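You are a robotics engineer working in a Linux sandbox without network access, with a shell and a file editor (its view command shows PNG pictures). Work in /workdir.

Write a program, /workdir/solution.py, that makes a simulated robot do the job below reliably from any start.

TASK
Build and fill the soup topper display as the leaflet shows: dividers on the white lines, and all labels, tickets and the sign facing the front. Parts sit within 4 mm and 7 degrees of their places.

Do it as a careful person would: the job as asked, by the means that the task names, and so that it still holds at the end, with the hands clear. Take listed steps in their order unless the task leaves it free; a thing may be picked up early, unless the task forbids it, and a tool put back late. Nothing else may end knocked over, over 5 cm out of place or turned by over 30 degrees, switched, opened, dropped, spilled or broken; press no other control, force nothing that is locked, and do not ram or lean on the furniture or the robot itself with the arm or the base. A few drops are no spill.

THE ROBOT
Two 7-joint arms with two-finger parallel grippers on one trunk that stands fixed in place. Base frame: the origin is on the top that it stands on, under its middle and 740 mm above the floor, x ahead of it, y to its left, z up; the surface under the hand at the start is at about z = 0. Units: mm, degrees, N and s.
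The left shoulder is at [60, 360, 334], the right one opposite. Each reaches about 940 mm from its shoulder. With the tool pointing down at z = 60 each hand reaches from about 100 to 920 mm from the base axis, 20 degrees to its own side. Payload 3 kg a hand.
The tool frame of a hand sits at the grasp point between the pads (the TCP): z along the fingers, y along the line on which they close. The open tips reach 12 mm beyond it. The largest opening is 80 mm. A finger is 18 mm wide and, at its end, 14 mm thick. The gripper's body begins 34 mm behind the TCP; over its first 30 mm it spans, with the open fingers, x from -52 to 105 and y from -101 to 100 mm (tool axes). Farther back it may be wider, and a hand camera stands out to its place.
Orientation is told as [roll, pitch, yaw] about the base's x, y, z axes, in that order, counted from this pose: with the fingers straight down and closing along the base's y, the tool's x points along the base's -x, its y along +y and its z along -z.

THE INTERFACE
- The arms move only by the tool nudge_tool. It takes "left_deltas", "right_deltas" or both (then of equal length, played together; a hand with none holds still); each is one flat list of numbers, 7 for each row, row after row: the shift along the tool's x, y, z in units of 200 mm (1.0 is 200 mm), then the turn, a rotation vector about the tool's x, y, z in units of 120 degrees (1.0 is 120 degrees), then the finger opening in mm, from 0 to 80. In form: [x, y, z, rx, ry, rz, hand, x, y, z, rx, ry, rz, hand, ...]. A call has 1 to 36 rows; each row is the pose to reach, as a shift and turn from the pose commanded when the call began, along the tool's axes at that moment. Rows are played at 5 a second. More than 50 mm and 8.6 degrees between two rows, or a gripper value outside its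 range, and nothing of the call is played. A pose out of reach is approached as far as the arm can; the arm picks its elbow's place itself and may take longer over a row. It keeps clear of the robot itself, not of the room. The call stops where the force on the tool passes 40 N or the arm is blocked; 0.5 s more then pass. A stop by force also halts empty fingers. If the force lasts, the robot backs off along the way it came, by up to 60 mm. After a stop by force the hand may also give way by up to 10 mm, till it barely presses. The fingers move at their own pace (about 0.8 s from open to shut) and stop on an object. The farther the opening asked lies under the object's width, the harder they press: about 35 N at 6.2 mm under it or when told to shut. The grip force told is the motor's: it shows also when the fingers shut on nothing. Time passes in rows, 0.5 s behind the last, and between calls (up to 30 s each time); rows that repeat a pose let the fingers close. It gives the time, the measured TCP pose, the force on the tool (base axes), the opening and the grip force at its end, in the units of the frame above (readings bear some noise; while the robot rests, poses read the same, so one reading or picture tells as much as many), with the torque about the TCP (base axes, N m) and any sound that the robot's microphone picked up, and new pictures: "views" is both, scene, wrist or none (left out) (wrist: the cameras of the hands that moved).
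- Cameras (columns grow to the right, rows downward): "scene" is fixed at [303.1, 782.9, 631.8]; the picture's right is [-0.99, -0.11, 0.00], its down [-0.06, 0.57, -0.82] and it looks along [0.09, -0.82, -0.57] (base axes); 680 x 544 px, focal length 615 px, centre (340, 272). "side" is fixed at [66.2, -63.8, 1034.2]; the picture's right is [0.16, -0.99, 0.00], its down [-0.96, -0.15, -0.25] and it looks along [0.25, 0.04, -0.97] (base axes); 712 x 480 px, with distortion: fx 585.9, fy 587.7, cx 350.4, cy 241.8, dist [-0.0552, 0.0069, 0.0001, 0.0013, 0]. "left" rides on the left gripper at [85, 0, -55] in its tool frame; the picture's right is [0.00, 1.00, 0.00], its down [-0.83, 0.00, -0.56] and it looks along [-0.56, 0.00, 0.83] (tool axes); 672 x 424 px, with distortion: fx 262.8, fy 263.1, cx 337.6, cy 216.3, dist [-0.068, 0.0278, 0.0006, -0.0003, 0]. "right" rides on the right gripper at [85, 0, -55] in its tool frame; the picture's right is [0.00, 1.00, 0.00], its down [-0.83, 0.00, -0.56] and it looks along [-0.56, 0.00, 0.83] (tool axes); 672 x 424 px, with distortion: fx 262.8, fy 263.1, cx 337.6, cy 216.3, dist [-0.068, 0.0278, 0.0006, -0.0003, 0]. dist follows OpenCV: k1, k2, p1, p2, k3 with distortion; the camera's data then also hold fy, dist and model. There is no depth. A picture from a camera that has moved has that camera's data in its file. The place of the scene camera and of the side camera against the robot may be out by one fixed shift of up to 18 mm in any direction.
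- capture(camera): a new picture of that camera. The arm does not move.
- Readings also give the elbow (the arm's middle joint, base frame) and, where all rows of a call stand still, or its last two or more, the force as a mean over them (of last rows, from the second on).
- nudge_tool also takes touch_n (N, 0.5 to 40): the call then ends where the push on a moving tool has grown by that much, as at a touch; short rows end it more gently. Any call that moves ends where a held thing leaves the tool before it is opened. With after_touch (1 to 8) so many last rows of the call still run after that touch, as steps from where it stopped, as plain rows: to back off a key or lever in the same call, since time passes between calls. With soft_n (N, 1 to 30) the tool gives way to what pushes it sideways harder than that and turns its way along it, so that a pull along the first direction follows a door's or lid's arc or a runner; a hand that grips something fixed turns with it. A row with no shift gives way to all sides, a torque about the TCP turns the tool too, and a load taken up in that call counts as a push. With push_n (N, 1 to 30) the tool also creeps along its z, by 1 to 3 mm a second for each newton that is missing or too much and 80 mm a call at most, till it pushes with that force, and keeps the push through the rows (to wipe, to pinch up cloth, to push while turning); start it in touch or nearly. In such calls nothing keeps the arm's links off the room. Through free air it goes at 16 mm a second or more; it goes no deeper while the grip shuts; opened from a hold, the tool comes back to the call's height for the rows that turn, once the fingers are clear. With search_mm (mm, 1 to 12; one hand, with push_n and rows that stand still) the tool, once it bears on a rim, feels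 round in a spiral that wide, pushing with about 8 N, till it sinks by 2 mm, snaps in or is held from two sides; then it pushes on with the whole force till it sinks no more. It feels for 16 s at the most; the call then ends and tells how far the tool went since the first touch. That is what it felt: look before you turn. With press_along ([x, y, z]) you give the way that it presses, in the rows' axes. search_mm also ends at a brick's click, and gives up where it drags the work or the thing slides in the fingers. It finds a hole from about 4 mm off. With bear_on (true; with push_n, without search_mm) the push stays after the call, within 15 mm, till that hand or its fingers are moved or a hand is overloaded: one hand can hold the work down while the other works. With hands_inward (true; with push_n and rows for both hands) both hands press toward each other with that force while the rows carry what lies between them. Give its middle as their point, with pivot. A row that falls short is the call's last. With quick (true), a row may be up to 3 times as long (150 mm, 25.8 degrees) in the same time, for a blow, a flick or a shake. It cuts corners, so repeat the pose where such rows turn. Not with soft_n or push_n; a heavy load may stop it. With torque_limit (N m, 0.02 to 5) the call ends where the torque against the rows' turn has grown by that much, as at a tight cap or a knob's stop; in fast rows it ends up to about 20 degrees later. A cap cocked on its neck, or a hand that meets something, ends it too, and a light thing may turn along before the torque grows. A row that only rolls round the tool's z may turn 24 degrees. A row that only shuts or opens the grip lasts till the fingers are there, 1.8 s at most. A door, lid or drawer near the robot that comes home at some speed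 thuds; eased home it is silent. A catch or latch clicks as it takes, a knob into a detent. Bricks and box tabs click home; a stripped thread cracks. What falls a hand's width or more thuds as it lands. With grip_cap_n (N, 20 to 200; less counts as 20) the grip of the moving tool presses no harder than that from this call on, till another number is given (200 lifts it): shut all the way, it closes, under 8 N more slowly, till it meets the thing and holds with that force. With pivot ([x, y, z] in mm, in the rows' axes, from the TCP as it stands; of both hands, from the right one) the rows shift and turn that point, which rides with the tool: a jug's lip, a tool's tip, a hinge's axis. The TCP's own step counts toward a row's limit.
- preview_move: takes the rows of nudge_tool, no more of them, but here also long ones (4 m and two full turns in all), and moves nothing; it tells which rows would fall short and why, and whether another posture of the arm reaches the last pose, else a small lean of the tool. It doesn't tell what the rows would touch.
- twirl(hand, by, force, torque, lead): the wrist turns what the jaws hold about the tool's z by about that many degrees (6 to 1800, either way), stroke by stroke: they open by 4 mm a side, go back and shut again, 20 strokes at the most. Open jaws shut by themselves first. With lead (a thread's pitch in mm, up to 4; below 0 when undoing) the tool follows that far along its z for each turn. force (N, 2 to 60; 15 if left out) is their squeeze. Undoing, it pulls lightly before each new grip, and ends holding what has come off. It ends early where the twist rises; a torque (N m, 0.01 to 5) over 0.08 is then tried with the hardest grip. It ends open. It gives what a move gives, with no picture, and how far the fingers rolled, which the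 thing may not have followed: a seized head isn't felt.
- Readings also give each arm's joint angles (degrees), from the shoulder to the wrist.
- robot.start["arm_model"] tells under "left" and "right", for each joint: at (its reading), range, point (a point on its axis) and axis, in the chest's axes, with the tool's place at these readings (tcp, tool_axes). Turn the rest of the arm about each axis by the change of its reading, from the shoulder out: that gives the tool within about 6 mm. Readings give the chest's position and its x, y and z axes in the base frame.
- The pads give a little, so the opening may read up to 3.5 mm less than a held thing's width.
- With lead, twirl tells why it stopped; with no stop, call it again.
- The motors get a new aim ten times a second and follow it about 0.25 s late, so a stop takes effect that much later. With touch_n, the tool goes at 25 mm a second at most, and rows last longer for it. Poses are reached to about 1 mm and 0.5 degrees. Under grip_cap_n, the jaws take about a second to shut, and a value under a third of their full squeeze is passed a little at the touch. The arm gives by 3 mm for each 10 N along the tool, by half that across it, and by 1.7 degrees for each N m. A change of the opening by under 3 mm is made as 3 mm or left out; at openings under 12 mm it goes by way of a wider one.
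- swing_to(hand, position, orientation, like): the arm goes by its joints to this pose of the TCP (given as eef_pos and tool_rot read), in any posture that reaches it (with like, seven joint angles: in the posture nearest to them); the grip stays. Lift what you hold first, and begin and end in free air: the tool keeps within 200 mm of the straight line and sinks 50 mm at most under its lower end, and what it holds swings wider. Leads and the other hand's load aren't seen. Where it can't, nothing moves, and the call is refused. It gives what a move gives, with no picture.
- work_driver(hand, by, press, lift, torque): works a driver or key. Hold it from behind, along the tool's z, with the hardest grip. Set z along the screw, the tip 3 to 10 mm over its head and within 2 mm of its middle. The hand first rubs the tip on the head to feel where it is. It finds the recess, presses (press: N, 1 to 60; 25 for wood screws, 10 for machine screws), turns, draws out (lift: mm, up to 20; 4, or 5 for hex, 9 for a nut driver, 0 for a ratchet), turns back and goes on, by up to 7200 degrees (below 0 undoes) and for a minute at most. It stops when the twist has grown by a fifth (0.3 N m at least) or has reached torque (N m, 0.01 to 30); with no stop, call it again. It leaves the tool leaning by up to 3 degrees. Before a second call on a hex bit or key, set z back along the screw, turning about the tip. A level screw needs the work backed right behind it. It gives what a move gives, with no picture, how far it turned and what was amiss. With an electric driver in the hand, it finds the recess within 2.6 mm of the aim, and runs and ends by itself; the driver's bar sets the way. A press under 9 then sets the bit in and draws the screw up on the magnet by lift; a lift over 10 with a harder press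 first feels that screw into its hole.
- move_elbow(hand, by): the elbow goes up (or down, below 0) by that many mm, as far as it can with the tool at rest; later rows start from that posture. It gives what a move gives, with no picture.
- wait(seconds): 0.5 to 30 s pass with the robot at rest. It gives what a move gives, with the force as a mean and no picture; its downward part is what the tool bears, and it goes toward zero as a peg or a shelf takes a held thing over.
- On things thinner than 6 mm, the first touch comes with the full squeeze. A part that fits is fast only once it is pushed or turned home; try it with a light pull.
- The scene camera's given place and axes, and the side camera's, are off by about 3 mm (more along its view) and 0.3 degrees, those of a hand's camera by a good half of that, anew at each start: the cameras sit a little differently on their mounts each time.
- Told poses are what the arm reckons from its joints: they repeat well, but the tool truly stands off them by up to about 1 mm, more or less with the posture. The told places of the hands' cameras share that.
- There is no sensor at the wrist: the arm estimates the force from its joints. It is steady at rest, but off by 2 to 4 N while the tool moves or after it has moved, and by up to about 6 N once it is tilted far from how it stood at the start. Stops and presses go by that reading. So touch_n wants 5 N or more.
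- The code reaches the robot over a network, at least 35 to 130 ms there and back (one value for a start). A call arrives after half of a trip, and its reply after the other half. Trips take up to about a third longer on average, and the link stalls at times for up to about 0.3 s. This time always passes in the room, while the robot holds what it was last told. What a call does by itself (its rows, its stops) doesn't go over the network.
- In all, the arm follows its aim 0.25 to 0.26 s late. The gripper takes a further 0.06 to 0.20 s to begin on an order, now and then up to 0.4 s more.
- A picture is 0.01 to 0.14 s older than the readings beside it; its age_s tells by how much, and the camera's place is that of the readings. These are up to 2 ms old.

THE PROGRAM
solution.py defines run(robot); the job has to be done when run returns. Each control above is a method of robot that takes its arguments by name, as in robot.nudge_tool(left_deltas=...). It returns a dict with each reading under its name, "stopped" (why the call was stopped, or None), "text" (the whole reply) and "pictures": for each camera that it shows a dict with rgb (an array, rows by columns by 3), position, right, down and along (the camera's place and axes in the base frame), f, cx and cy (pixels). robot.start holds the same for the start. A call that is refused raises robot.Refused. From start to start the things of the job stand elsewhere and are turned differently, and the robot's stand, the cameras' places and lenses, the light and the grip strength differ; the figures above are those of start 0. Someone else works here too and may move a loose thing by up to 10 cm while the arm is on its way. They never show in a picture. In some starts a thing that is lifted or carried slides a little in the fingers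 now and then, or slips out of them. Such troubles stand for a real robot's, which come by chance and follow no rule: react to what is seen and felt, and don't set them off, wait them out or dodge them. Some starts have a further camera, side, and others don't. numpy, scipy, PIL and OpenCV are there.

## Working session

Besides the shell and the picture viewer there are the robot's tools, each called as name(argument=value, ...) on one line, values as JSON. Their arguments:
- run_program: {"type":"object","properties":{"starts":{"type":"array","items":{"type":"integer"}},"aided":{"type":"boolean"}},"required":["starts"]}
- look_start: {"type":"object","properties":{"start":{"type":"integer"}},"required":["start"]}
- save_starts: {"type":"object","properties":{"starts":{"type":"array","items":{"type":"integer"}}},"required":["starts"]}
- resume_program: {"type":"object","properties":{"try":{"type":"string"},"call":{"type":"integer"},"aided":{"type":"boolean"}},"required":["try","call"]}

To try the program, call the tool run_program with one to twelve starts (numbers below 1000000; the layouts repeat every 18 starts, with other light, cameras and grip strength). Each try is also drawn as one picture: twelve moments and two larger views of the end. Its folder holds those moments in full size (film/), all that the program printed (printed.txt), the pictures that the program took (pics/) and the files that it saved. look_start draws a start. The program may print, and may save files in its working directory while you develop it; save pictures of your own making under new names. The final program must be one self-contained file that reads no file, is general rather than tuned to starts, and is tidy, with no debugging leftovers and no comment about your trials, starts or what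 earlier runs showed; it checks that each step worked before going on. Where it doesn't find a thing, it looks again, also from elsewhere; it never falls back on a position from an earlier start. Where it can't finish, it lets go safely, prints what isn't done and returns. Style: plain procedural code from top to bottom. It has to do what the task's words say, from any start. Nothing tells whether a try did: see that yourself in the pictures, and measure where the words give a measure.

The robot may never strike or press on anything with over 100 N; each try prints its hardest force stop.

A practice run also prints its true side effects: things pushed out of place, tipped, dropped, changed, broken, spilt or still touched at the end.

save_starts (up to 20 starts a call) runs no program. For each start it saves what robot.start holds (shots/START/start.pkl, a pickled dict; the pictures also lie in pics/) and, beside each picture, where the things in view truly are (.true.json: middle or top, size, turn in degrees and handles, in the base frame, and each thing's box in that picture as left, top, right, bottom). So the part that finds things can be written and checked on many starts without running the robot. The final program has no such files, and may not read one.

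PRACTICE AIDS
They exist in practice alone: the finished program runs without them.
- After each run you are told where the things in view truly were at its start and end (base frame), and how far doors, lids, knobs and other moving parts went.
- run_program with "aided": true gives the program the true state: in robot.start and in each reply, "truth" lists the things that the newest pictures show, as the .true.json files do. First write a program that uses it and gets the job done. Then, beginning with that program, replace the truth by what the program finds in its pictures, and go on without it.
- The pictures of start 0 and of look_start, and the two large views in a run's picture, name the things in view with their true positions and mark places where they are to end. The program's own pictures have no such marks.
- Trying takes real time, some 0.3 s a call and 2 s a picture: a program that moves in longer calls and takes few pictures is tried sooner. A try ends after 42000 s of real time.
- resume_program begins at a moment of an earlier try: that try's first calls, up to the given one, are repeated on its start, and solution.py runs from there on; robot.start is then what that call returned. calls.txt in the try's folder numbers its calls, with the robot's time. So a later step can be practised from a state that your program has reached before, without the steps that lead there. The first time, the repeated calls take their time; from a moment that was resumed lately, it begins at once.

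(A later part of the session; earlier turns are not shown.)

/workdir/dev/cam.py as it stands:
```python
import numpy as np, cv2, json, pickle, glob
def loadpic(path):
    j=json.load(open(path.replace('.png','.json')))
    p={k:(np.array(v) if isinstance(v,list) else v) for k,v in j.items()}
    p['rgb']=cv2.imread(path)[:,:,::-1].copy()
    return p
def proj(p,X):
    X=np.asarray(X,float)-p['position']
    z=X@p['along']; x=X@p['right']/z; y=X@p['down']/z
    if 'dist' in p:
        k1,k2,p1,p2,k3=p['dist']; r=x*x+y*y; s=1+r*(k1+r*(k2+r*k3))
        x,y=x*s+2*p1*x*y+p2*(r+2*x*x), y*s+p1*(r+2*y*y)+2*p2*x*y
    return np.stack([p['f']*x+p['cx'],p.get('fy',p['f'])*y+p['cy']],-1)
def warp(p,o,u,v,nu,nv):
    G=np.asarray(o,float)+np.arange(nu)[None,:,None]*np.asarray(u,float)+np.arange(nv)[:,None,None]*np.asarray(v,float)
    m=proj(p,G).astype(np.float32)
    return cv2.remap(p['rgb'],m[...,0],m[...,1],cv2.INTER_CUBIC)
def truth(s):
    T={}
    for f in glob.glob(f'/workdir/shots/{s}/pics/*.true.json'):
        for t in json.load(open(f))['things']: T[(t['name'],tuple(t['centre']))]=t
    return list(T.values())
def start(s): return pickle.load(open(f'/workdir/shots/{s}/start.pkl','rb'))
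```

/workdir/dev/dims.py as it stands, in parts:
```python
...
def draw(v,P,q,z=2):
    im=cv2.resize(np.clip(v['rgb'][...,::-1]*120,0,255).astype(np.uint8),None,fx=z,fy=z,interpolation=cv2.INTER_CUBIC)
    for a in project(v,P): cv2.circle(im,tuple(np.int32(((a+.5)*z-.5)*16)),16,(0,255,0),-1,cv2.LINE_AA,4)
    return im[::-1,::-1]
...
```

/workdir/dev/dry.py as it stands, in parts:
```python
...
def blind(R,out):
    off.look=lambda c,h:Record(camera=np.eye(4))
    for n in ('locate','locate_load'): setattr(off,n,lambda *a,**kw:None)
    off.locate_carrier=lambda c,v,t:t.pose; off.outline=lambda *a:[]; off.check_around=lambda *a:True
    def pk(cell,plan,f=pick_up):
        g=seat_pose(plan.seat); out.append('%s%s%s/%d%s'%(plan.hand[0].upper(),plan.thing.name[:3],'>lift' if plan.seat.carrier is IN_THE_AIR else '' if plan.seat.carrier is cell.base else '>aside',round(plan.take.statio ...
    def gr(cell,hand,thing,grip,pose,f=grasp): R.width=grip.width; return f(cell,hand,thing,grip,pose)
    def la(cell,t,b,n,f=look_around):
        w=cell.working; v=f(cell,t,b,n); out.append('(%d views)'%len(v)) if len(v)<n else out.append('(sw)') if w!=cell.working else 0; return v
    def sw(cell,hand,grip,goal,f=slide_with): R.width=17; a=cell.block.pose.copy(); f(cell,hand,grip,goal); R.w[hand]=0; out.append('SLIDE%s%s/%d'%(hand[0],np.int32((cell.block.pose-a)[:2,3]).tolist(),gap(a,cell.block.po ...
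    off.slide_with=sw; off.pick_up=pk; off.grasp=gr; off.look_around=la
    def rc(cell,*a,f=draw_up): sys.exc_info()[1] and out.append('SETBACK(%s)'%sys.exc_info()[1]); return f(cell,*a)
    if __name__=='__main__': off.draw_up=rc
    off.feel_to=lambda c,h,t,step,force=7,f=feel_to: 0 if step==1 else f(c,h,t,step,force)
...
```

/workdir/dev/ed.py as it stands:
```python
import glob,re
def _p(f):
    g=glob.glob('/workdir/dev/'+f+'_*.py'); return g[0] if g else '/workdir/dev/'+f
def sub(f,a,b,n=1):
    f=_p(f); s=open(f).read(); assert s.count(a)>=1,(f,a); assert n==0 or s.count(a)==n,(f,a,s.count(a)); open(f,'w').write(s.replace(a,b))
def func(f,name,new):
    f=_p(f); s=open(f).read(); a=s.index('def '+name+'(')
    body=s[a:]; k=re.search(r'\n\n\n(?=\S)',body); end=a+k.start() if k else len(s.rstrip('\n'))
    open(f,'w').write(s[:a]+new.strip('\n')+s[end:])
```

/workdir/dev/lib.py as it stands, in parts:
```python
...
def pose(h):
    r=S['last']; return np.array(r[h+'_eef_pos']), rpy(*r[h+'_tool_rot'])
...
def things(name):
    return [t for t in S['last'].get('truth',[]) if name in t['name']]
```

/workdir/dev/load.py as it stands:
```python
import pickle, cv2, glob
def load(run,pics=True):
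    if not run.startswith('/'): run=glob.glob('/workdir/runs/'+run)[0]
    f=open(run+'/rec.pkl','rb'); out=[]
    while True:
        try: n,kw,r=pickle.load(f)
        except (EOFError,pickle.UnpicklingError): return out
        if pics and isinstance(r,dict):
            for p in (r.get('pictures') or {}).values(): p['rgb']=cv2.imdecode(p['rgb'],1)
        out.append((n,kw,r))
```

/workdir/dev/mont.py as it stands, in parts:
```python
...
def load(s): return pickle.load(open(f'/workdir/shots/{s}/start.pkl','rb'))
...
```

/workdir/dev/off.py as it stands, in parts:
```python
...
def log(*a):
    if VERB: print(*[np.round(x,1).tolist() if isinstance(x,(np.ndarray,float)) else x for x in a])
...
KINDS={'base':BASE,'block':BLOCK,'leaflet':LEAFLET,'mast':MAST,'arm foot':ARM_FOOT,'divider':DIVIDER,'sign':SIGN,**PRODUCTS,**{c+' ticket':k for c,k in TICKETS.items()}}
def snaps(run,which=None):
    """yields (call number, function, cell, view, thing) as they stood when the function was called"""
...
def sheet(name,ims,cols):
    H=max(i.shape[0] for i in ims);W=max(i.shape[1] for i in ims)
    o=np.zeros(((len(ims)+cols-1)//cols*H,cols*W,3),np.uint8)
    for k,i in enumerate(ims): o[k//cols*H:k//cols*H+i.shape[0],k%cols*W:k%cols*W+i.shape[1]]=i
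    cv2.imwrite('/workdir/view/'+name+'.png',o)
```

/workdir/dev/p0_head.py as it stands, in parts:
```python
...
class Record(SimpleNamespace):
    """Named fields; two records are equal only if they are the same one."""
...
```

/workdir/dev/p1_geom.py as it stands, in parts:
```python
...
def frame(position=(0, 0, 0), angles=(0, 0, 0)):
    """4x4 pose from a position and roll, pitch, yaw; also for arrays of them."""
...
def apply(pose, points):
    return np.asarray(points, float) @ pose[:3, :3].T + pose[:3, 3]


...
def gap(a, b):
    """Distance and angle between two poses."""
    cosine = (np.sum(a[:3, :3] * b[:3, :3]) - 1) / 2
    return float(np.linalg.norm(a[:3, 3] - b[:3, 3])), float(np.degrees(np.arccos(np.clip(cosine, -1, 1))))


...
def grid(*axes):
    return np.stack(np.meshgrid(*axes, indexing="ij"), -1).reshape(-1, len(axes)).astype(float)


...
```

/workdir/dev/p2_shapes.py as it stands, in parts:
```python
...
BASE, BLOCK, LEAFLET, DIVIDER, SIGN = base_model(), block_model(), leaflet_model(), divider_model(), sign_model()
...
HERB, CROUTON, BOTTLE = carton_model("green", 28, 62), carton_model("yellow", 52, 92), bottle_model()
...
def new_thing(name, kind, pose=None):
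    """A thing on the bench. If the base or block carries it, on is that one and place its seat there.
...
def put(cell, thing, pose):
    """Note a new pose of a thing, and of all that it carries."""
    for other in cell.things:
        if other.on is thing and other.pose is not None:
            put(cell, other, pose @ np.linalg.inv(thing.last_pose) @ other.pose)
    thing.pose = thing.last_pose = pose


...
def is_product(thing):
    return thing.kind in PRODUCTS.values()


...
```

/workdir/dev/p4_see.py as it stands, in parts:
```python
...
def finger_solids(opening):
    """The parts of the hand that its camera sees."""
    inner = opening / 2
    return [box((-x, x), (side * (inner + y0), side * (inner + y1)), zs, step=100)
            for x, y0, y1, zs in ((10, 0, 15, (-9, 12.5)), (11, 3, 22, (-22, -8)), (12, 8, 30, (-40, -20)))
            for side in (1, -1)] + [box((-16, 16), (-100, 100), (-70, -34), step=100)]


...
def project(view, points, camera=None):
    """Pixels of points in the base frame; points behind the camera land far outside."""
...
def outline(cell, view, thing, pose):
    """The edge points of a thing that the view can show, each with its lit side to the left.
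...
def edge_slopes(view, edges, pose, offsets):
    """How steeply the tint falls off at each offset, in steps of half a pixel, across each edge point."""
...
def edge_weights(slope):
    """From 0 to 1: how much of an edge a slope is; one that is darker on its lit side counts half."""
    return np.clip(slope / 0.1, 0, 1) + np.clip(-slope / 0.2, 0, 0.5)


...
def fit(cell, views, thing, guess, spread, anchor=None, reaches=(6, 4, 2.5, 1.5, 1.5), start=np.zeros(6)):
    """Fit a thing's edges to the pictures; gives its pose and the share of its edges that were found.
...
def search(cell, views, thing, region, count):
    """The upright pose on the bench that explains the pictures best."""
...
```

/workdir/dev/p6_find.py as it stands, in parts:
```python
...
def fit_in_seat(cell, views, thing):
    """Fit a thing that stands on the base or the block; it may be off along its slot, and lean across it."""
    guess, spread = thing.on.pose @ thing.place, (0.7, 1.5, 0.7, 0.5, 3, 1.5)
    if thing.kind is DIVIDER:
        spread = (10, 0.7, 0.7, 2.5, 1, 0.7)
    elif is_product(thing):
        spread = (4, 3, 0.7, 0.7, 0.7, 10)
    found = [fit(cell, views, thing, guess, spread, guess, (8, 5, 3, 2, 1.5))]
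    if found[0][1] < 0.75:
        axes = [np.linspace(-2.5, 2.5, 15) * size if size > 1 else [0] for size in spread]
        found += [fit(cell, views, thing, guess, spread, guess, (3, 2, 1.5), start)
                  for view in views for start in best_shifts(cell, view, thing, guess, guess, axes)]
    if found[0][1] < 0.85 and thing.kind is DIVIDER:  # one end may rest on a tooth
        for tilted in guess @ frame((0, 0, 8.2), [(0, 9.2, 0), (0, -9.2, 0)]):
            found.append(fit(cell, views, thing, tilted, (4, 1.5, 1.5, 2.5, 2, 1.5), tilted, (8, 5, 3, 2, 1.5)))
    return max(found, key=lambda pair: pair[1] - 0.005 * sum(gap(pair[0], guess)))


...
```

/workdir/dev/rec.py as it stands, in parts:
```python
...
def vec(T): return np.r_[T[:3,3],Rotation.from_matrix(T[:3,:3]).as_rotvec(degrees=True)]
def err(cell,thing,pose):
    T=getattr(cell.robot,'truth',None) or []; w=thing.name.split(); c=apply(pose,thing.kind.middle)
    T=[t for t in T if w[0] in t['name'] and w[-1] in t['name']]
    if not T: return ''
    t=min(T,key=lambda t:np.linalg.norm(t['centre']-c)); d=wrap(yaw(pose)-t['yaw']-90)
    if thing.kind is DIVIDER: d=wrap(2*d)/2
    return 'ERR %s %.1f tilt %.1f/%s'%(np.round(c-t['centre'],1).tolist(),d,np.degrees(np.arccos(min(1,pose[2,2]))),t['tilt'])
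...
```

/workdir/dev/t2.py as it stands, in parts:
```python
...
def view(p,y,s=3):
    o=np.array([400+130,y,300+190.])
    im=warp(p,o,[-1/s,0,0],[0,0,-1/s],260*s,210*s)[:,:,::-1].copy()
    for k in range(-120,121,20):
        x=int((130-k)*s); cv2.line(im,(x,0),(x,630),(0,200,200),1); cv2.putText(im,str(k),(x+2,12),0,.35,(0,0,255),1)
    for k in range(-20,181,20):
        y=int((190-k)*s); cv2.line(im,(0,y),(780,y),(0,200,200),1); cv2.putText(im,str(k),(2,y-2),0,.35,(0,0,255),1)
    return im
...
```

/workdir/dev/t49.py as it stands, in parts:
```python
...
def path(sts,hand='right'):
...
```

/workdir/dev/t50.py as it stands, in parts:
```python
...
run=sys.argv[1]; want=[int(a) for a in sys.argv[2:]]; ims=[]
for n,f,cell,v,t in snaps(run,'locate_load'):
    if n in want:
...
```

View /workdir/view/a.png

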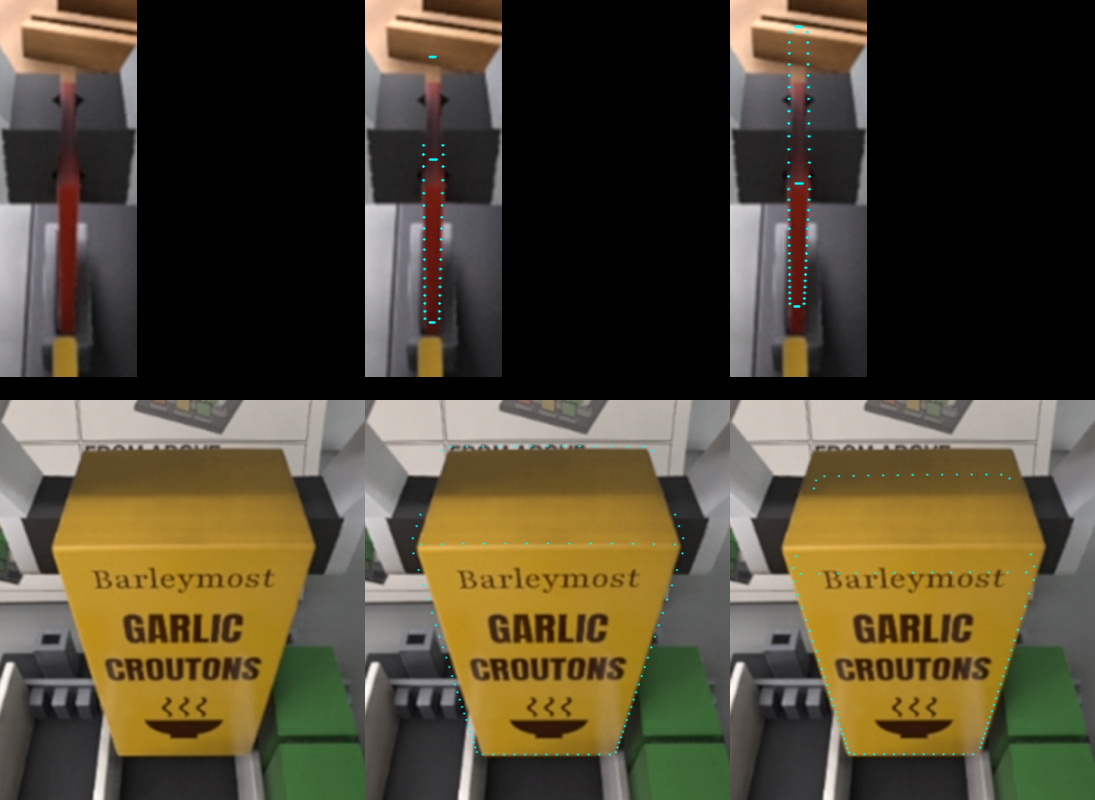

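```bash
cd /workdir/dev && python3 - <<'E'
import cam,collections
S=collections.defaultdict(lambda:collections.defaultdict(list))
for k in range(18):
    for t in cam.truth(k): S[t['name']][str(t.get('size'))].append(k)
for n,v in S.items():
    if any(w in n for w in ('carton','bottle','ticket','divider','sign','base','block')): print(n,{a:sorted(set(b)) if len(v)>1 else '' for a,b in v.items()})
E
cd ..; grep -h -A0 "gripped \(49\|5[0-2]\)" runs/0{12,13,14,15,16,17,18,21}_*/log.txt | awk '{print $3,$4}' | tr '\n' ';'; echo; grep  "held crouton" runs/0{16,17,18,21}_*/log.txt | awk '{split($1,a,"/"); print a[2],$5,$6}' | uniq -w12 | tr '\n' ';'
```

```text
lane divider {'[4.0, 104.0, 38.0]': ''}
header sign {'[170.0, 6.0, 146.0]': ''}
herb salt carton {'[28.0, 40.0, 62.0]': ''}
green price ticket {'[32.0, 3.0, 40.0]': ''}
crouton carton {'[52.0, 40.0, 92.0]': ''}
yellow price ticket {'[32.0, 3.0, 40.0]': ''}
chili oil bottle {'[40.0, 40.0, 106.0]': ''}
red price ticket {'[32.0, 3.0, 40.0]': ''}
parts block {'[180.0, 230.0, 36.0]': ''}
display base {'[200.0, 180.0, 40.0]': ''}
50.7 17.9; ;50.7 18.3; ;50.8 16.9; ;50.8 18.8; ;50.8 18.6; ;50.8 17.5; ;50.9 18.8; ;49.7 18.1; ;49.6 17.4; ;49.8 17.5; ;50.8 17.5; ;50.8 20.2; ;50.8 20.1; ;50.8 20.9; ;50.8 20.5; ;50.7 17.5; ;50.7 17.4; ;50.8 19.2; ;50.5 17.5; ;50.2 18.2; ;50.5 16.5; ;50.5 18.5; ;50.5 17.9; ;50.9 18.2; ;50.5 18.6; ;50.8 18.1; ;50.8 18.3; ;50.7 18.9; ;50.7 17.7; ;50.7 19.0; ;50.7 17.8; ;50.7 17.3; ;50.7 17.7; ;50.8 19.0; ;50.8 18.7; ;50.8 18.9; ;50.8 18.7; ;50.8 18.5; ;50.8 18.2; ;50.0 16.8; ;49.7 17.6; ;49.3 18.1; ;49.3 18.6; ;49.0 19.1; ;49.0 18.3; ;49.0 18.7; ;49.0 18.8; ;49.0 18.9;
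017_start6 0.39 0.65;018_start2 0.71 0.96;018_start3 0.74 1.00;018_start7 0.40 0.70;021_start14 0.39 0.73;021_start15 0.61 0.77;021_start3 0.46 0.77;grep: runs/013_*/log.txt: No such file or directory
```

```bash
cd /workdir && ls runs/*/rec.pkl | wc -l; for f in runs/0{1[0-9],2[0-9]}_*/log.txt; do python3 - "$f" <<'E'
import sys,re
f=sys.argv[1]; new=False; out=[]
for l in open(f):
    if 'gripped' in l: new=True
    if 'SLIP' in l: out.append('SLIP '+l.split()[2])
    if ' held ' in l and new:
        new=False; m=re.search(r'ERR \[(.*?)\] (\S+) tilt (\S+)/(\S+)',l)
        if m:
            e=[float(x) for x in m[1].split(',')]; t=abs(float(m[3])-float(m[4]))
            if (e[0]**2+e[1]**2)**.5>2.6 or abs(e[2])>2 or t>2.5: out.append('%s%s %s t%s/%s%s'%(l.split()[0],l.split()[2],e,m[3],m[4],' SLID'*('SLID' in l)))
if out: print(f.split('/')[1],'; '.join(out)[:330])
E
done
```

```text
44
011_start16 [327]crouton [1.3, 1.8, 6.2] t0.2/0
011_start8 [35]divider [3.1, -1.4, -0.7] t0.1/0; [87]divider [2.6, -1.5, 0.3] t0.2/0
012_start0 SLIP divider
012_start12 SLIP sign
012_start16 [114]yellow [0.6, 0.8, 3.0] t0.4/1; [131]crouton [2.6, -0.2, 0.7] t0.3/0
012_start7 [134]crouton [2.6, 0.2, 0.1] t0.2/0
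012_start9 [217]crouton [3.3, 0.2, -0.4] t0.3/0; [234]crouton [2.7, -0.8, -0.4] t0.5/1
015_start12 [218]red [-0.1, 3.5, 0.9] t0.1/0 SLID
015_start8 SLIP divider
016_start10 SLIP divider
016_start13 SLIP divider
016_start3 SLIP divider; SLIP crouton
016_start6 SLIP divider; SLIP chili; SLIP divider; SLIP green
017_start10 SLIP divider; SLIP divider; SLIP divider
017_start13 SLIP divider; [128]divider [0.7, 0.4, 0.1] t45.0/135; [139]divider [0.4, 0.1, 1.2] t0.3/180; [166]divider [1.4, 0.5, -0.4] t0.2/180; [191]divider [2.8, -47.5, 27.2] t0.0/180; SLIP divider; SLIP divider; [412]divider [-0.0, 0.7, -0.4] t0.1/180; SLIP sign
017_start3 SLIP divider
017_start6 SLIP divider; SLIP chili; SLIP divider; SLIP yellow; SLIP yellow; [422]yellow [-0.2, -1.8, -0.7] t0.1/8 SLID; SLIP herb; SLIP herb; SLIP sign
018_start10 [26]divider [-1.2, -0.0, 15.1] t0.2/4 SLID; SLIP divider
018_start13 SLIP divider; [86]divider [2.1, 0.1, 1.0] t45.2/135 SLID; [101]divider [-2.1, -0.6, 1.3] t0.2/180 SLID; SLIP divider; SLIP yellow
018_start14 SLIP divider; SLIP divider; [210]divider [-3.2, 1.4, 1.7] t57.5/58 SLID
018_start2 SLIP divider; [65]divider [-2.2, -0.2, 3.0] t0.1/0; SLIP divider; [167]divider [2.2, -0.8, 1.9] t33.1/146 SLID; [182]divider [0.7, 0.2, 1.6] t0.1/180; SLIP divider; SLIP yellow; [535]yellow [0.7, -2.6, 1.9] t40.7/139; [552]yellow [2.0, 0.5, 2.0] t0.0/180 SLID; [682]yellow [-0.1, 0.3, -1.2] t0.1/180; SLIP herb; SLIP crouton; SLIP
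018_start3 SLIP divider; SLIP divider; SLIP divider; SLIP divider; [398]divider [-0.4, 2.8, 3.0] t45.8/45 SLID; SLIP green
018_start7 SLIP yellow; [442]yellow [0.3, -1.4, 2.7] t0.3/0; SLIP green; SLIP chili; [809]green [14.9, -6.8, -13.1] t0.2/135
021_start15 [215]yellow [1.4, 0.5, -0.3] t0.3/3 SLID
021_start3 [251]red [-0.4, 0.4, 4.8] t0.3/0 SLID
```

```bash
cd /workdir/dev && cat > held.py <<'E'
# data set of held things: python3 held.py -> held.pkl ; cases() yields (tag, cell, view, thing, truth offset)
from off import *
import pickle,glob,os
def collect():
    out=pickle.load(open('held.pkl','rb')) if os.path.exists('held.pkl') else []; have={o['run'] for o in out}
    for f in sorted(glob.glob('/workdir/runs/*/rec.pkl')):
        run=f.split('/')[-2]
        if run in have or run<'014' or run[:3] in('019','020'): continue
        try:
            for n,_,cell,v,t in snaps(run,'locate_load'):
                w=t.name.split(); c=apply(v.tool@t.in_tool,t.kind.middle); T=[x for x in cell.robot.truth or [] if w[0] in x['name'] and w[-1] in x['name']]
                if not T: continue
                tr=min(T,key=lambda x:np.linalg.norm(x['centre']-c))
                out.append(dict(run=run,n=n,truth=tr,k=cell.things.index(t),things=[(o.name,o.pose,o.hand,o.in_tool,o.grip and vars(o.grip)) for o in cell.things],view={k:x for k,x in vars(v).items() if k!='fingers'}))
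        except Exception as e: print(run,repr(e)[:80])
    pickle.dump(out,open('held.pkl','wb')); print(len(out))
def cases():
    for o in pickle.load(open('/workdir/dev/held.pkl','rb')):
        cell=Record(things=[new_thing(t[0],KINDS[t[0]],t[1]) for t in o['things']],robot=Record(truth=None)); cell.base,cell.block,cell.leaflet=cell.things[:3]
        for th,t in zip(cell.things,o['things']): th.hand,th.in_tool,th.grip=t[2],t[3],t[4] and Record(**t[4])
        v=Record(**o['view']); v.fingers=finger_solids(v.opening); t=cell.things[o['k']]; t.pose=v.tool@t.in_tool
        yield '%s:%d'%(o['run'],o['n']),cell,v,t,o['truth']
if __name__=='__main__': collect()
E
time python3 held.py; ls -la held.pkl; free -g | head -2
```

```text
184
-rw-r--r-- 1 agent agent 158504278 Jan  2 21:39 held.pkl
               total        used        free      shared  buff/cache   available
Mem:               3           0           2           0           0           3
real	0m11.555s
user	0m11.073s
sys	0m0.652s
```

```bash
cd /workdir/dev && cat > t51.py <<'E'
from held import *
import collections
ims=[];cnt=collections.Counter(); seen=set()
for tag,cell,v,t,tr in cases():
    e=apply(t.pose,t.kind.middle)-tr['centre']; key=(tag.split(':')[0],t.name.split()[-1])
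    cnt[t.name.split()[-1]]+=1
    if np.abs(e).max()<2 and t.pose[2,2]>.99 and not is_product(t) and key not in seen and sum(k[1]==key[1] for k in seen)<8:
        seen.add(key); im=draw(cell,v,[t],2); raw=draw(cell,v,[new_thing('x',DIVIDER,frame((0,0,-900)))],2)
        c=int(im.shape[1]-2*project(v,apply(v.tool,[(0,0,0)]))[0,0]); im[:,c-1:c+30]=raw[:,c-1:c+30]; ims.append((key[1],im[:700,c-30:c+30]))
print(cnt)
sheet('a',[i for _,i in sorted(ims,key=lambda p:p[0])],24)
E
python3 t51.py
```

```text
Counter({'divider': 79, 'carton': 49, 'ticket': 41, 'bottle': 12, 'sign': 3})
```

View /workdir/view/a.png

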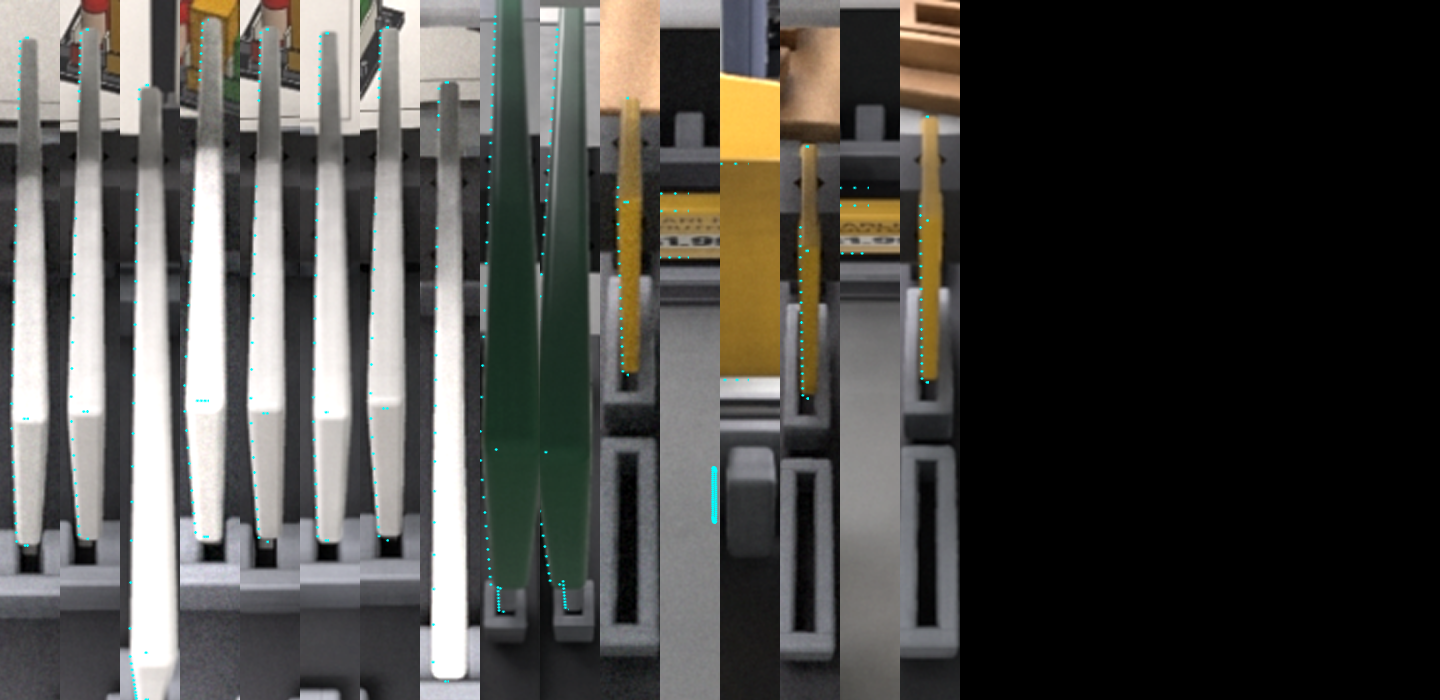

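```bash
cd /workdir/dev && cat > e4.py <<'E'
from ed import *
func('p4','best_shifts','''
def edge_scores(view, edges, guess, anchor, moves):
    """For shifts and turns about the anchor's axes: how well each edge point then meets an edge of the picture."""
    offsets = np.arange(-70, 70.1, 0.5)
    pixels, normal, slope = edge_slopes(view, edges, guess, offsets)
    strength = gaussian_filter1d(edge_weights(slope), 2.5, axis=1)
    poses = anchor @ frame(moves[:, :3], moves[:, 3:]) @ np.linalg.inv(anchor) @ guess
    moved = project(view, edges[:, :3] @ poses[:, :3, :3].transpose(0, 2, 1) + poses[:, None, :3, 3])
    index = np.clip(np.round(2 * (((moved - pixels) * normal).sum(-1) - offsets[0])), 0, len(offsets) - 1)
    return strength[np.arange(len(edges)), index.astype(int)]


def best_shifts(cell, view, thing, guess, axes):
    """The few of a grid of shifts and turns at which a thing's edges meet the picture's best."""
    edges, moves, best = outline(cell, view, thing, guess), grid(*axes), []
    if len(edges) < 6:
        return moves[:1]
    scores = edge_scores(view, edges, guess, guess, moves) @ edges[:, 17]
    for _ in range(3):
        best.append(moves[np.argmax(scores)])
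        scores[np.linalg.norm(moves - best[-1], axis=1) < 3] = 0
    return best
''')
sub('p6','best_shifts(cell, view, thing, guess, guess, axes)','best_shifts(cell, view, thing, guess, axes)')
func('p6','locate_load','''
P = dict(const=0.25, down=0.015, off=0.06, turn=0.04, side=1.0, box=(1.5, 1.2, 1))  #dev
def locate_load(cell, view, thing):
    """Measure how a thing sits in the fingers; True if the picture clearly tells that it has slid.

    The edges that run from finger to finger tell most, and a slide is most likely straight down."""
    pose, slid = view.tool @ thing.in_tool, False
    if thing.kind is BOTTLE:
        pose = fit(cell, [view], thing, pose, (0.05, 0.05, 0.05, 0.05, 0.05, 12), pose, (4, 3, 2, 1.5))[0]
    edges = outline(cell, view, thing, pose)
    ends = np.abs(edges[:, 3:6] @ (view.tool[:3, 1] @ pose[:3, :3])) > 0.7
    if ends.any():
        same = cdist(edges[ends, :3] @ pose[:3, :3].T @ view.tool[:3, [0, 2]], edges[ends, :3] @ pose[:3, :3].T @ view.tool[:3, [0, 2]]) < 3
        weights = np.full(len(edges), P['side'] / max(1, np.sum(~ends)))
        weights[ends] = 1 / same.sum(1)
        moves = grid(np.arange(-8, 8.1), [0], np.arange(-10, 18.1), [0], np.arange(-14, 14.1), [0])
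        scores = edge_scores(view, edges, pose, view.tool, moves) @ weights
        still = (np.abs(moves[:, ::2]) <= P['box']).all(1)
        down = np.clip(moves[:, :3] @ -view.tool[2, :3], 0, None)
        off = np.linalg.norm(moves[:, :3] + np.outer(down, view.tool[2, :3]), axis=1)
        scores -= ~still * (P['const'] + P['down'] * down + P['off'] * off + P['turn'] * np.abs(moves[:, 4]))
        best = np.argmax(scores)
        slid = not still[best]
        moved = view.tool @ frame(moves[best, :3], moves[best, 3:]) @ np.linalg.inv(view.tool) @ pose
        log("    held", thing.name, "%.2f %.2f" % (scores[still].max(), scores[~still].max()), moves[best, ::2], "SLID" * int(slid), err(cell, thing, pose), err(cell, thing, moved) * int(slid))  #dev
        locate_load.info = (scores[still].max(), scores[~still].max(), moves[best, ::2])  #dev
        pose = moved if slid else pose
    put(cell, thing, pose)
    thing.in_tool = np.linalg.inv(view.tool) @ pose
    return slid
''')
E
python3 e4.py; cat > t52.py <<'E'
from held import *
import off,collections
for a in sys.argv[1:]:
    if '=' in a: k,x=a.split('='); off.P[k]=eval(x)
rng=np.random.default_rng(0); S=collections.defaultdict(lambda:[0,0]); bad=[]
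for tag,cell,v,t,tr in cases():
    p0=t.pose.copy(); e=apply(p0,t.kind.middle)-tr['centre']; tilt=np.degrees(np.arccos(min(1,p0[2,2]))); kind=t.name.split()[-1]
    def run(p):
        t.in_tool=np.linalg.inv(v.tool)@p; t.pose=p; s=locate_load(cell,v,t); return s,t.pose
    if np.abs(e).max()<2.1 and abs(tilt-tr['tilt'])<2.1:
        s,p=run(p0); S[kind,'still'][0]+=not s; S[kind,'still'][1]+=1
        if s: bad.append('FA %s %s %s'%(tag,t.name,np.round(np.hstack(locate_load.info),2)))
        if 'fa' in sys.argv: continue
        for name,m in (('down',(0,rng.uniform(3,14),rng.normal()*1.5)),('turn',(rng.normal()*2,rng.uniform(0,6),rng.choice([-1,1])*rng.uniform(4,12)))):
            p=frame((0,0,m[1]))@v.tool@frame((m[0],0,0),(0,m[2],0))@np.linalg.inv(v.tool)@p0
            s,p=run(p); foot=np.linalg.inv(p0)@p; ok=np.linalg.norm(foot[:2,3])<2.2 and abs(foot[2,3])<2.5 and gap(p,p0)[1]<3.1 or kind=='bottle' and np.linalg.norm(foot[:3,3])<3.2
            S[kind,name][0]+=ok; S[kind,name][1]+=1
            if not ok and name=='down': bad.append('miss %s %s %s -> %s left %s'%(tag,kind,np.round(m,1),np.round(np.hstack(locate_load.info),2),np.round(vec(foot),0)))
    elif 'v' in sys.argv:
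        s,p=run(p0); print(tag,t.name,'err',np.round(e,1),'tilt %.0f/%d'%(tilt,tr['tilt']),'->',s,np.round(apply(p,t.kind.middle)-tr['centre'],1),'%.0f'%np.degrees(np.arccos(min(1,p[2,2]))))
print(' '.join('%s.%s %d/%d'%(*k,*x) for k,x in sorted(S.items()))); print('\n'.join(bad[:int(os.environ.get('N',14))]))
E
time python3 t52.py v | cut -c1-170
```

```text
016_start6:106 divider err [ 0.6 -0.2 -5.6] tilt 0/1 -> False [ 0.6 -0.2 -5.6] 0
018_start10:26 divider err [-1.2 -0.1 15.1] tilt 0/4 -> True [-5.2 -0.1  4.1] 0
018_start10:28 divider err [-1.4 -0.5 12.2] tilt 0/5 -> False [-1.4 -0.5 12.2] 0
018_start10:30 divider err [-1.4 -0.6 12.5] tilt 0/5 -> False [-1.4 -0.6 12.5] 0
018_start10:36 divider err [-2.  -0.5 12. ] tilt 0/2 -> False [-2.  -0.5 12. ] 0
018_start10:42 divider err [-2.3  0.  12.1] tilt 1/1 -> False [-2.3  0.  12.1] 1
018_start10:44 divider err [-2.4 -0.4 11.4] tilt 1/1 -> False [-2.4 -0.4 11.4] 1
018_start10:46 divider err [-1.6 -0.7 11.6] tilt 0/4 -> False [-1.6 -0.7 11.6] 0
018_start10:52 divider err [-1.6 -0.2 11.2] tilt 1/2 -> False [-1.6 -0.2 11.2] 1
018_start10:63 divider err [ 2.1 -0.5 12. ] tilt 0/2 -> True [ 6.4 -0.5  5.6] 1
018_start10:65 divider err [ 2.1 -0.6 11.8] tilt 0/3 -> True [ 7.3 -0.5  6.6] 1
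018_start10:67 divider err [ 3.5 -0.4 12.9] tilt 0/5 -> True [ 7.1 -0.4  7.3] 1
018_start10:72 divider err [ 0.1 -0.6  2.6] tilt 0/1 -> False [ 0.1 -0.6  2.6] 0
018_start10:159 divider err [-3.2 -0.6 -4.5] tilt 0/8 -> True [-3.4 -0.6 -9. ] 1
018_start14:210 divider err [-3.2  1.4  1.7] tilt 58/58 -> True [ 2.  -3.3  0.6] 58
018_start14:232 divider err [ 0.  -0.3  2.4] tilt 1/2 -> False [ 0.  -0.3  2.4] 1
018_start3:398 divider err [-0.4  2.8  3. ] tilt 46/45 -> False [-0.4  2.8  3. ] 46
021_start14:527 crouton carton err [-4.4  0.4 -2.3] tilt 0/1 -> False [-4.4  0.4 -2.3] 0
021_start15:215 yellow ticket err [ 1.4  0.5 -0.3] tilt 0/3 -> True [ 0.8  0.5 -3.3] 2
021_start15:217 yellow ticket err [ 2.6 -0.2 -2. ] tilt 0/6 -> False [ 2.6 -0.2 -2. ] 0
021_start15:219 yellow ticket err [ 1.5  0.  -4.4] tilt 0/0 -> False [ 1.5  0.  -4.4] 0
021_start15:223 yellow ticket err [ 0.7 -0.1 -4.4] tilt 0/0 -> False [ 0.7 -0.1 -4.4] 0
021_start15:280 green ticket err [-0.   2.1 -1.1] tilt 1/1 -> False [-0.   2.1 -1.1] 1
021_start3:251 red ticket err [-0.4  0.4  4.8] tilt 0/0 -> False [-0.4  0.4  4.8] 0
021_start3:253 red ticket err [ 0.4 -0.  10.6] tilt 0/14 -> True [ 0.5 -1.6  0.7] 1
021_start3:255 red ticket err [ 0.3 -5.1  3.3] tilt 0/12 -> False [ 0.3 -5.1  3.3] 0
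021_start3:261 red ticket err [-0.7 -5.6  4.2] tilt 0/12 -> False [-0.7 -5.6  4.2] 0
021_start3:267 red ticket err [-0.  -5.5  3.7] tilt 0/12 -> False [-0.  -5.5  3.7] 0
021_start3:269 red ticket err [-0.5 -5.6  3.5] tilt 0/12 -> False [-0.5 -5.6  3.5] 0
021_start3:275 red ticket err [-0.1 -4.9  3.5] tilt 0/12 -> False [-0.1 -4.9  3.5] 0
021_start3:277 red ticket err [-0.3 -5.8  3.3] tilt 0/12 -> False [-0.3 -5.8  3.3] 0
021_start3:283 red ticket err [-0.  -5.   3.4] tilt 0/12 -> False [-0.  -5.   3.4] 0
021_start3:285 red ticket err [ 0.1 -5.6  3.6] tilt 0/12 -> False [ 0.1 -5.6  3.6] 0
021_start3:291 red ticket err [ 0.4 -5.4  3.7] tilt 0/12 -> False [ 0.4 -5.4  3.7] 0
021_start3:293 red ticket err [-0.4 -4.9  3. ] tilt 0/12 -> False [-0.4 -4.9  3. ] 0
021_start3:304 red ticket err [-1.8 -5.6  5.4] tilt 0/11 -> False [-1.8 -5.6  5.4] 0
021_start3:308 red ticket err [-0.7 -2.1  4.1] tilt 0/1 -> False [-0.7 -2.1  4.1] 0
021_start3:313 red ticket err [-0.6 -1.8  3.7] tilt 1/0 -> False [-0.6 -1.8  3.7] 1
021_start3:459 crouton carton err [ 4.5  0.  -9.7] tilt 0/1 -> False [ 4.5  0.  -9.7] 0
021_start3:491 crouton carton err [ 5.2  0.1 -9.9] tilt 0/0 -> False [ 5.2  0.1 -9.9] 0
021_start3:524 crouton carton err [  4.7  -0.5 -10.4] tilt 0/1 -> False [  4.7  -0.5 -10.4] 0
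021_start3:557 crouton carton err [ 2.6 -0.5 -0.8] tilt 0/4 -> False [ 2.6 -0.5 -0.8] 0
021_start3:559 crouton carton err [  5.1  -0.  -10.7] tilt 0/1 -> False [  5.1  -0.  -10.7] 0
021_start3:590 crouton carton err [  5.4  -0.1 -10.6] tilt 0/1 -> False [  5.4  -0.1 -10.6] 0
021_start3:623 crouton carton err [  5.    0.  -10.4] tilt 0/0 -> False [  5.    0.  -10.4] 0
021_start3:656 crouton carton err [  5.1   0.  -10.6] tilt 0/0 -> False [  5.1   0.  -10.6] 0
021_start3:689 crouton carton err [  5.3  -0.1 -10.6] tilt 0/0 -> False [  5.3  -0.1 -10.6] 0
021_start3:722 crouton carton err [  5.2   0.1 -10.7] tilt 0/0 -> False [  5.2   0.1 -10.7] 0
021_start3:755 crouton carton err [  5.1  -0.2 -11.2] tilt 0/0 -> False [  5.1  -0.2 -11.2] 0
bottle.down 12/12 bottle.still 12/12 bottle.turn 12/12 carton.down 31/37 carton.still 37/37 carton.turn 24/37 divider.down 32/62 divider.still 61/62 divider.turn 22/62 si
miss 016_start3:69 divider [ 0.  10.4  0.5] -> [ 1.25  1.94  6.   -5.   -3.  ] left [ 5.  0. 14.  0.  2.  0.]
miss 016_start6:104 divider [ 0.  11.7 -1.8] -> [ 1.15  1.76  3.   10.   -2.  ] left [1. 0. 0. 0. 4. 0.]
miss 016_start6:292 divider [0.  5.2 2. ] -> [ 2.3   2.48  1.    2.   -2.  ] left [ 1.  0.  3. -0.  0. -0.]
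miss 017_start10:237 divider [ 0.  11.1 -1.9] -> [0.61 1.57 2.   6.   0.  ] left [ 1.  0.  5.  0.  2. -0.]
miss 017_start10:301 divider [ 0.  13.2  2.5] -> [  0.33   1.45   0.     9.   -11.  ] left [-1.  7.  0.  0.  0.  8.]
miss 017_start10:366 divider [0.  5.6 0.8] -> [ 0.51  1.92 -1.    8.   -1.  ] left [ 1. -2. -0.  0. -0.  0.]
miss 017_start3:79 divider [ 0.  13.2 -1.1] -> [ 0.67  1.93  2.   10.    0.  ] left [-1.  0.  3. -0. -1. -0.]
miss 017_start3:103 sign [ 0.  10.9  0.2] -> [ 1.01  1.41  0.   10.    1.  ] left [ 0. -3.  0. -1.  0.  0.]
FA 018_start10:153 divider [1.87 1.95 0.   2.   4.  ]
miss 018_start10:153 divider [0.  9.2 0.1] -> [0.83 1.76 3.   8.   2.  ] left [-4.  0.  0. -0.  2.  0.]
miss 018_start14:88 divider [0.  6.2 0.4] -> [ 1.62  1.69  0.   -4.    0.  ] left [-1.  0. 10. -0. -0.  0.]
miss 018_start14:172 divider [0.  6.2 0.5] -> [ 1.7   1.54  0.   -1.    1.  ] left [-2.  4.  3. -0. -0. -1.]
miss 018_start14:177 divider [ 0.   9.1 -3.5] -> [ 1.34  1.25  1.    1.   -1.  ] left [-2. 10.  5. -0.  0.  4.]
miss 018_start14:181 divider [ 0.  13.   0.6] -> [ 0.92  1.23  2.    6.   -1.  ] left [-3.  3.  9. -0.  0.  0.]
real	0m42.599s
user	1m17.488s
sys	0m4.194s
```

```bash
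cd /workdir && ls dev/ | tr '\n' ' ' && wc -l dev/p*.py && cat dev/build.py
```

```text
__pycache__ bases.json build.py calls.py cam.py col.py dall.sh dims.py dims2.py dry.py e1.py e2.py e3.py e4.py ed.py ev.sh exp_drop.py held.pkl held.py ik.pkl ikdata.py ikfit.py leaf.py lg.sh lib.py load.py m14.pkl mc.py mk.py mont.py off.py old ortho.py p0_head.py p1_geom.py p2_shapes.py p3_move.py p4_see.py p5_room.py p6_find.py p7_plan.py p8_do.py posture.py prev.pkl rec.py replay.py sol_012.py t1.py t10.py t11.py t12.py t13.py t14.py t15.py t16.py t17.py t18.py t19.py t2.py t20.py t21.py t22.py t23.py t24.py t25.py t26.py t27.py t28.py t29.py t3.py t30.py t31.py t32.py t33.py t34.py t35.py t36.py t37.py t4.py t40.py t41.py t42.py t43.py t44.py t45.py t46.py t47.py t48.py t49.py t5.py t50.py t51.py t52.py t6.py t7.py t8.py t9.py tile.py x_probe.py x_survey.py     32 dev/p0_head.py
   129 dev/p1_geom.py
   214 dev/p2_shapes.py
   176 dev/p3_move.py
   388 dev/p4_see.py
   249 dev/p5_room.py
   375 dev/p6_find.py
   365 dev/p7_plan.py
   436 dev/p8_do.py
     8 dev/posture.py
  2372 total
import glob,sys
src='\n\n'.join(open(f).read() for f in sorted(glob.glob('/workdir/dev/p[0-9]_*.py')))
if 'final' in sys.argv: src='\n'.join(l for l in src.split('\n') if not l.rstrip().endswith('#dev'))
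else: src+='\n\n'+open('/workdir/dev/rec.py').read()
open('/workdir/solution.py','w').write(src); compile(src,'solution.py','exec'); print(len(src.split('\n')),'lines')
```

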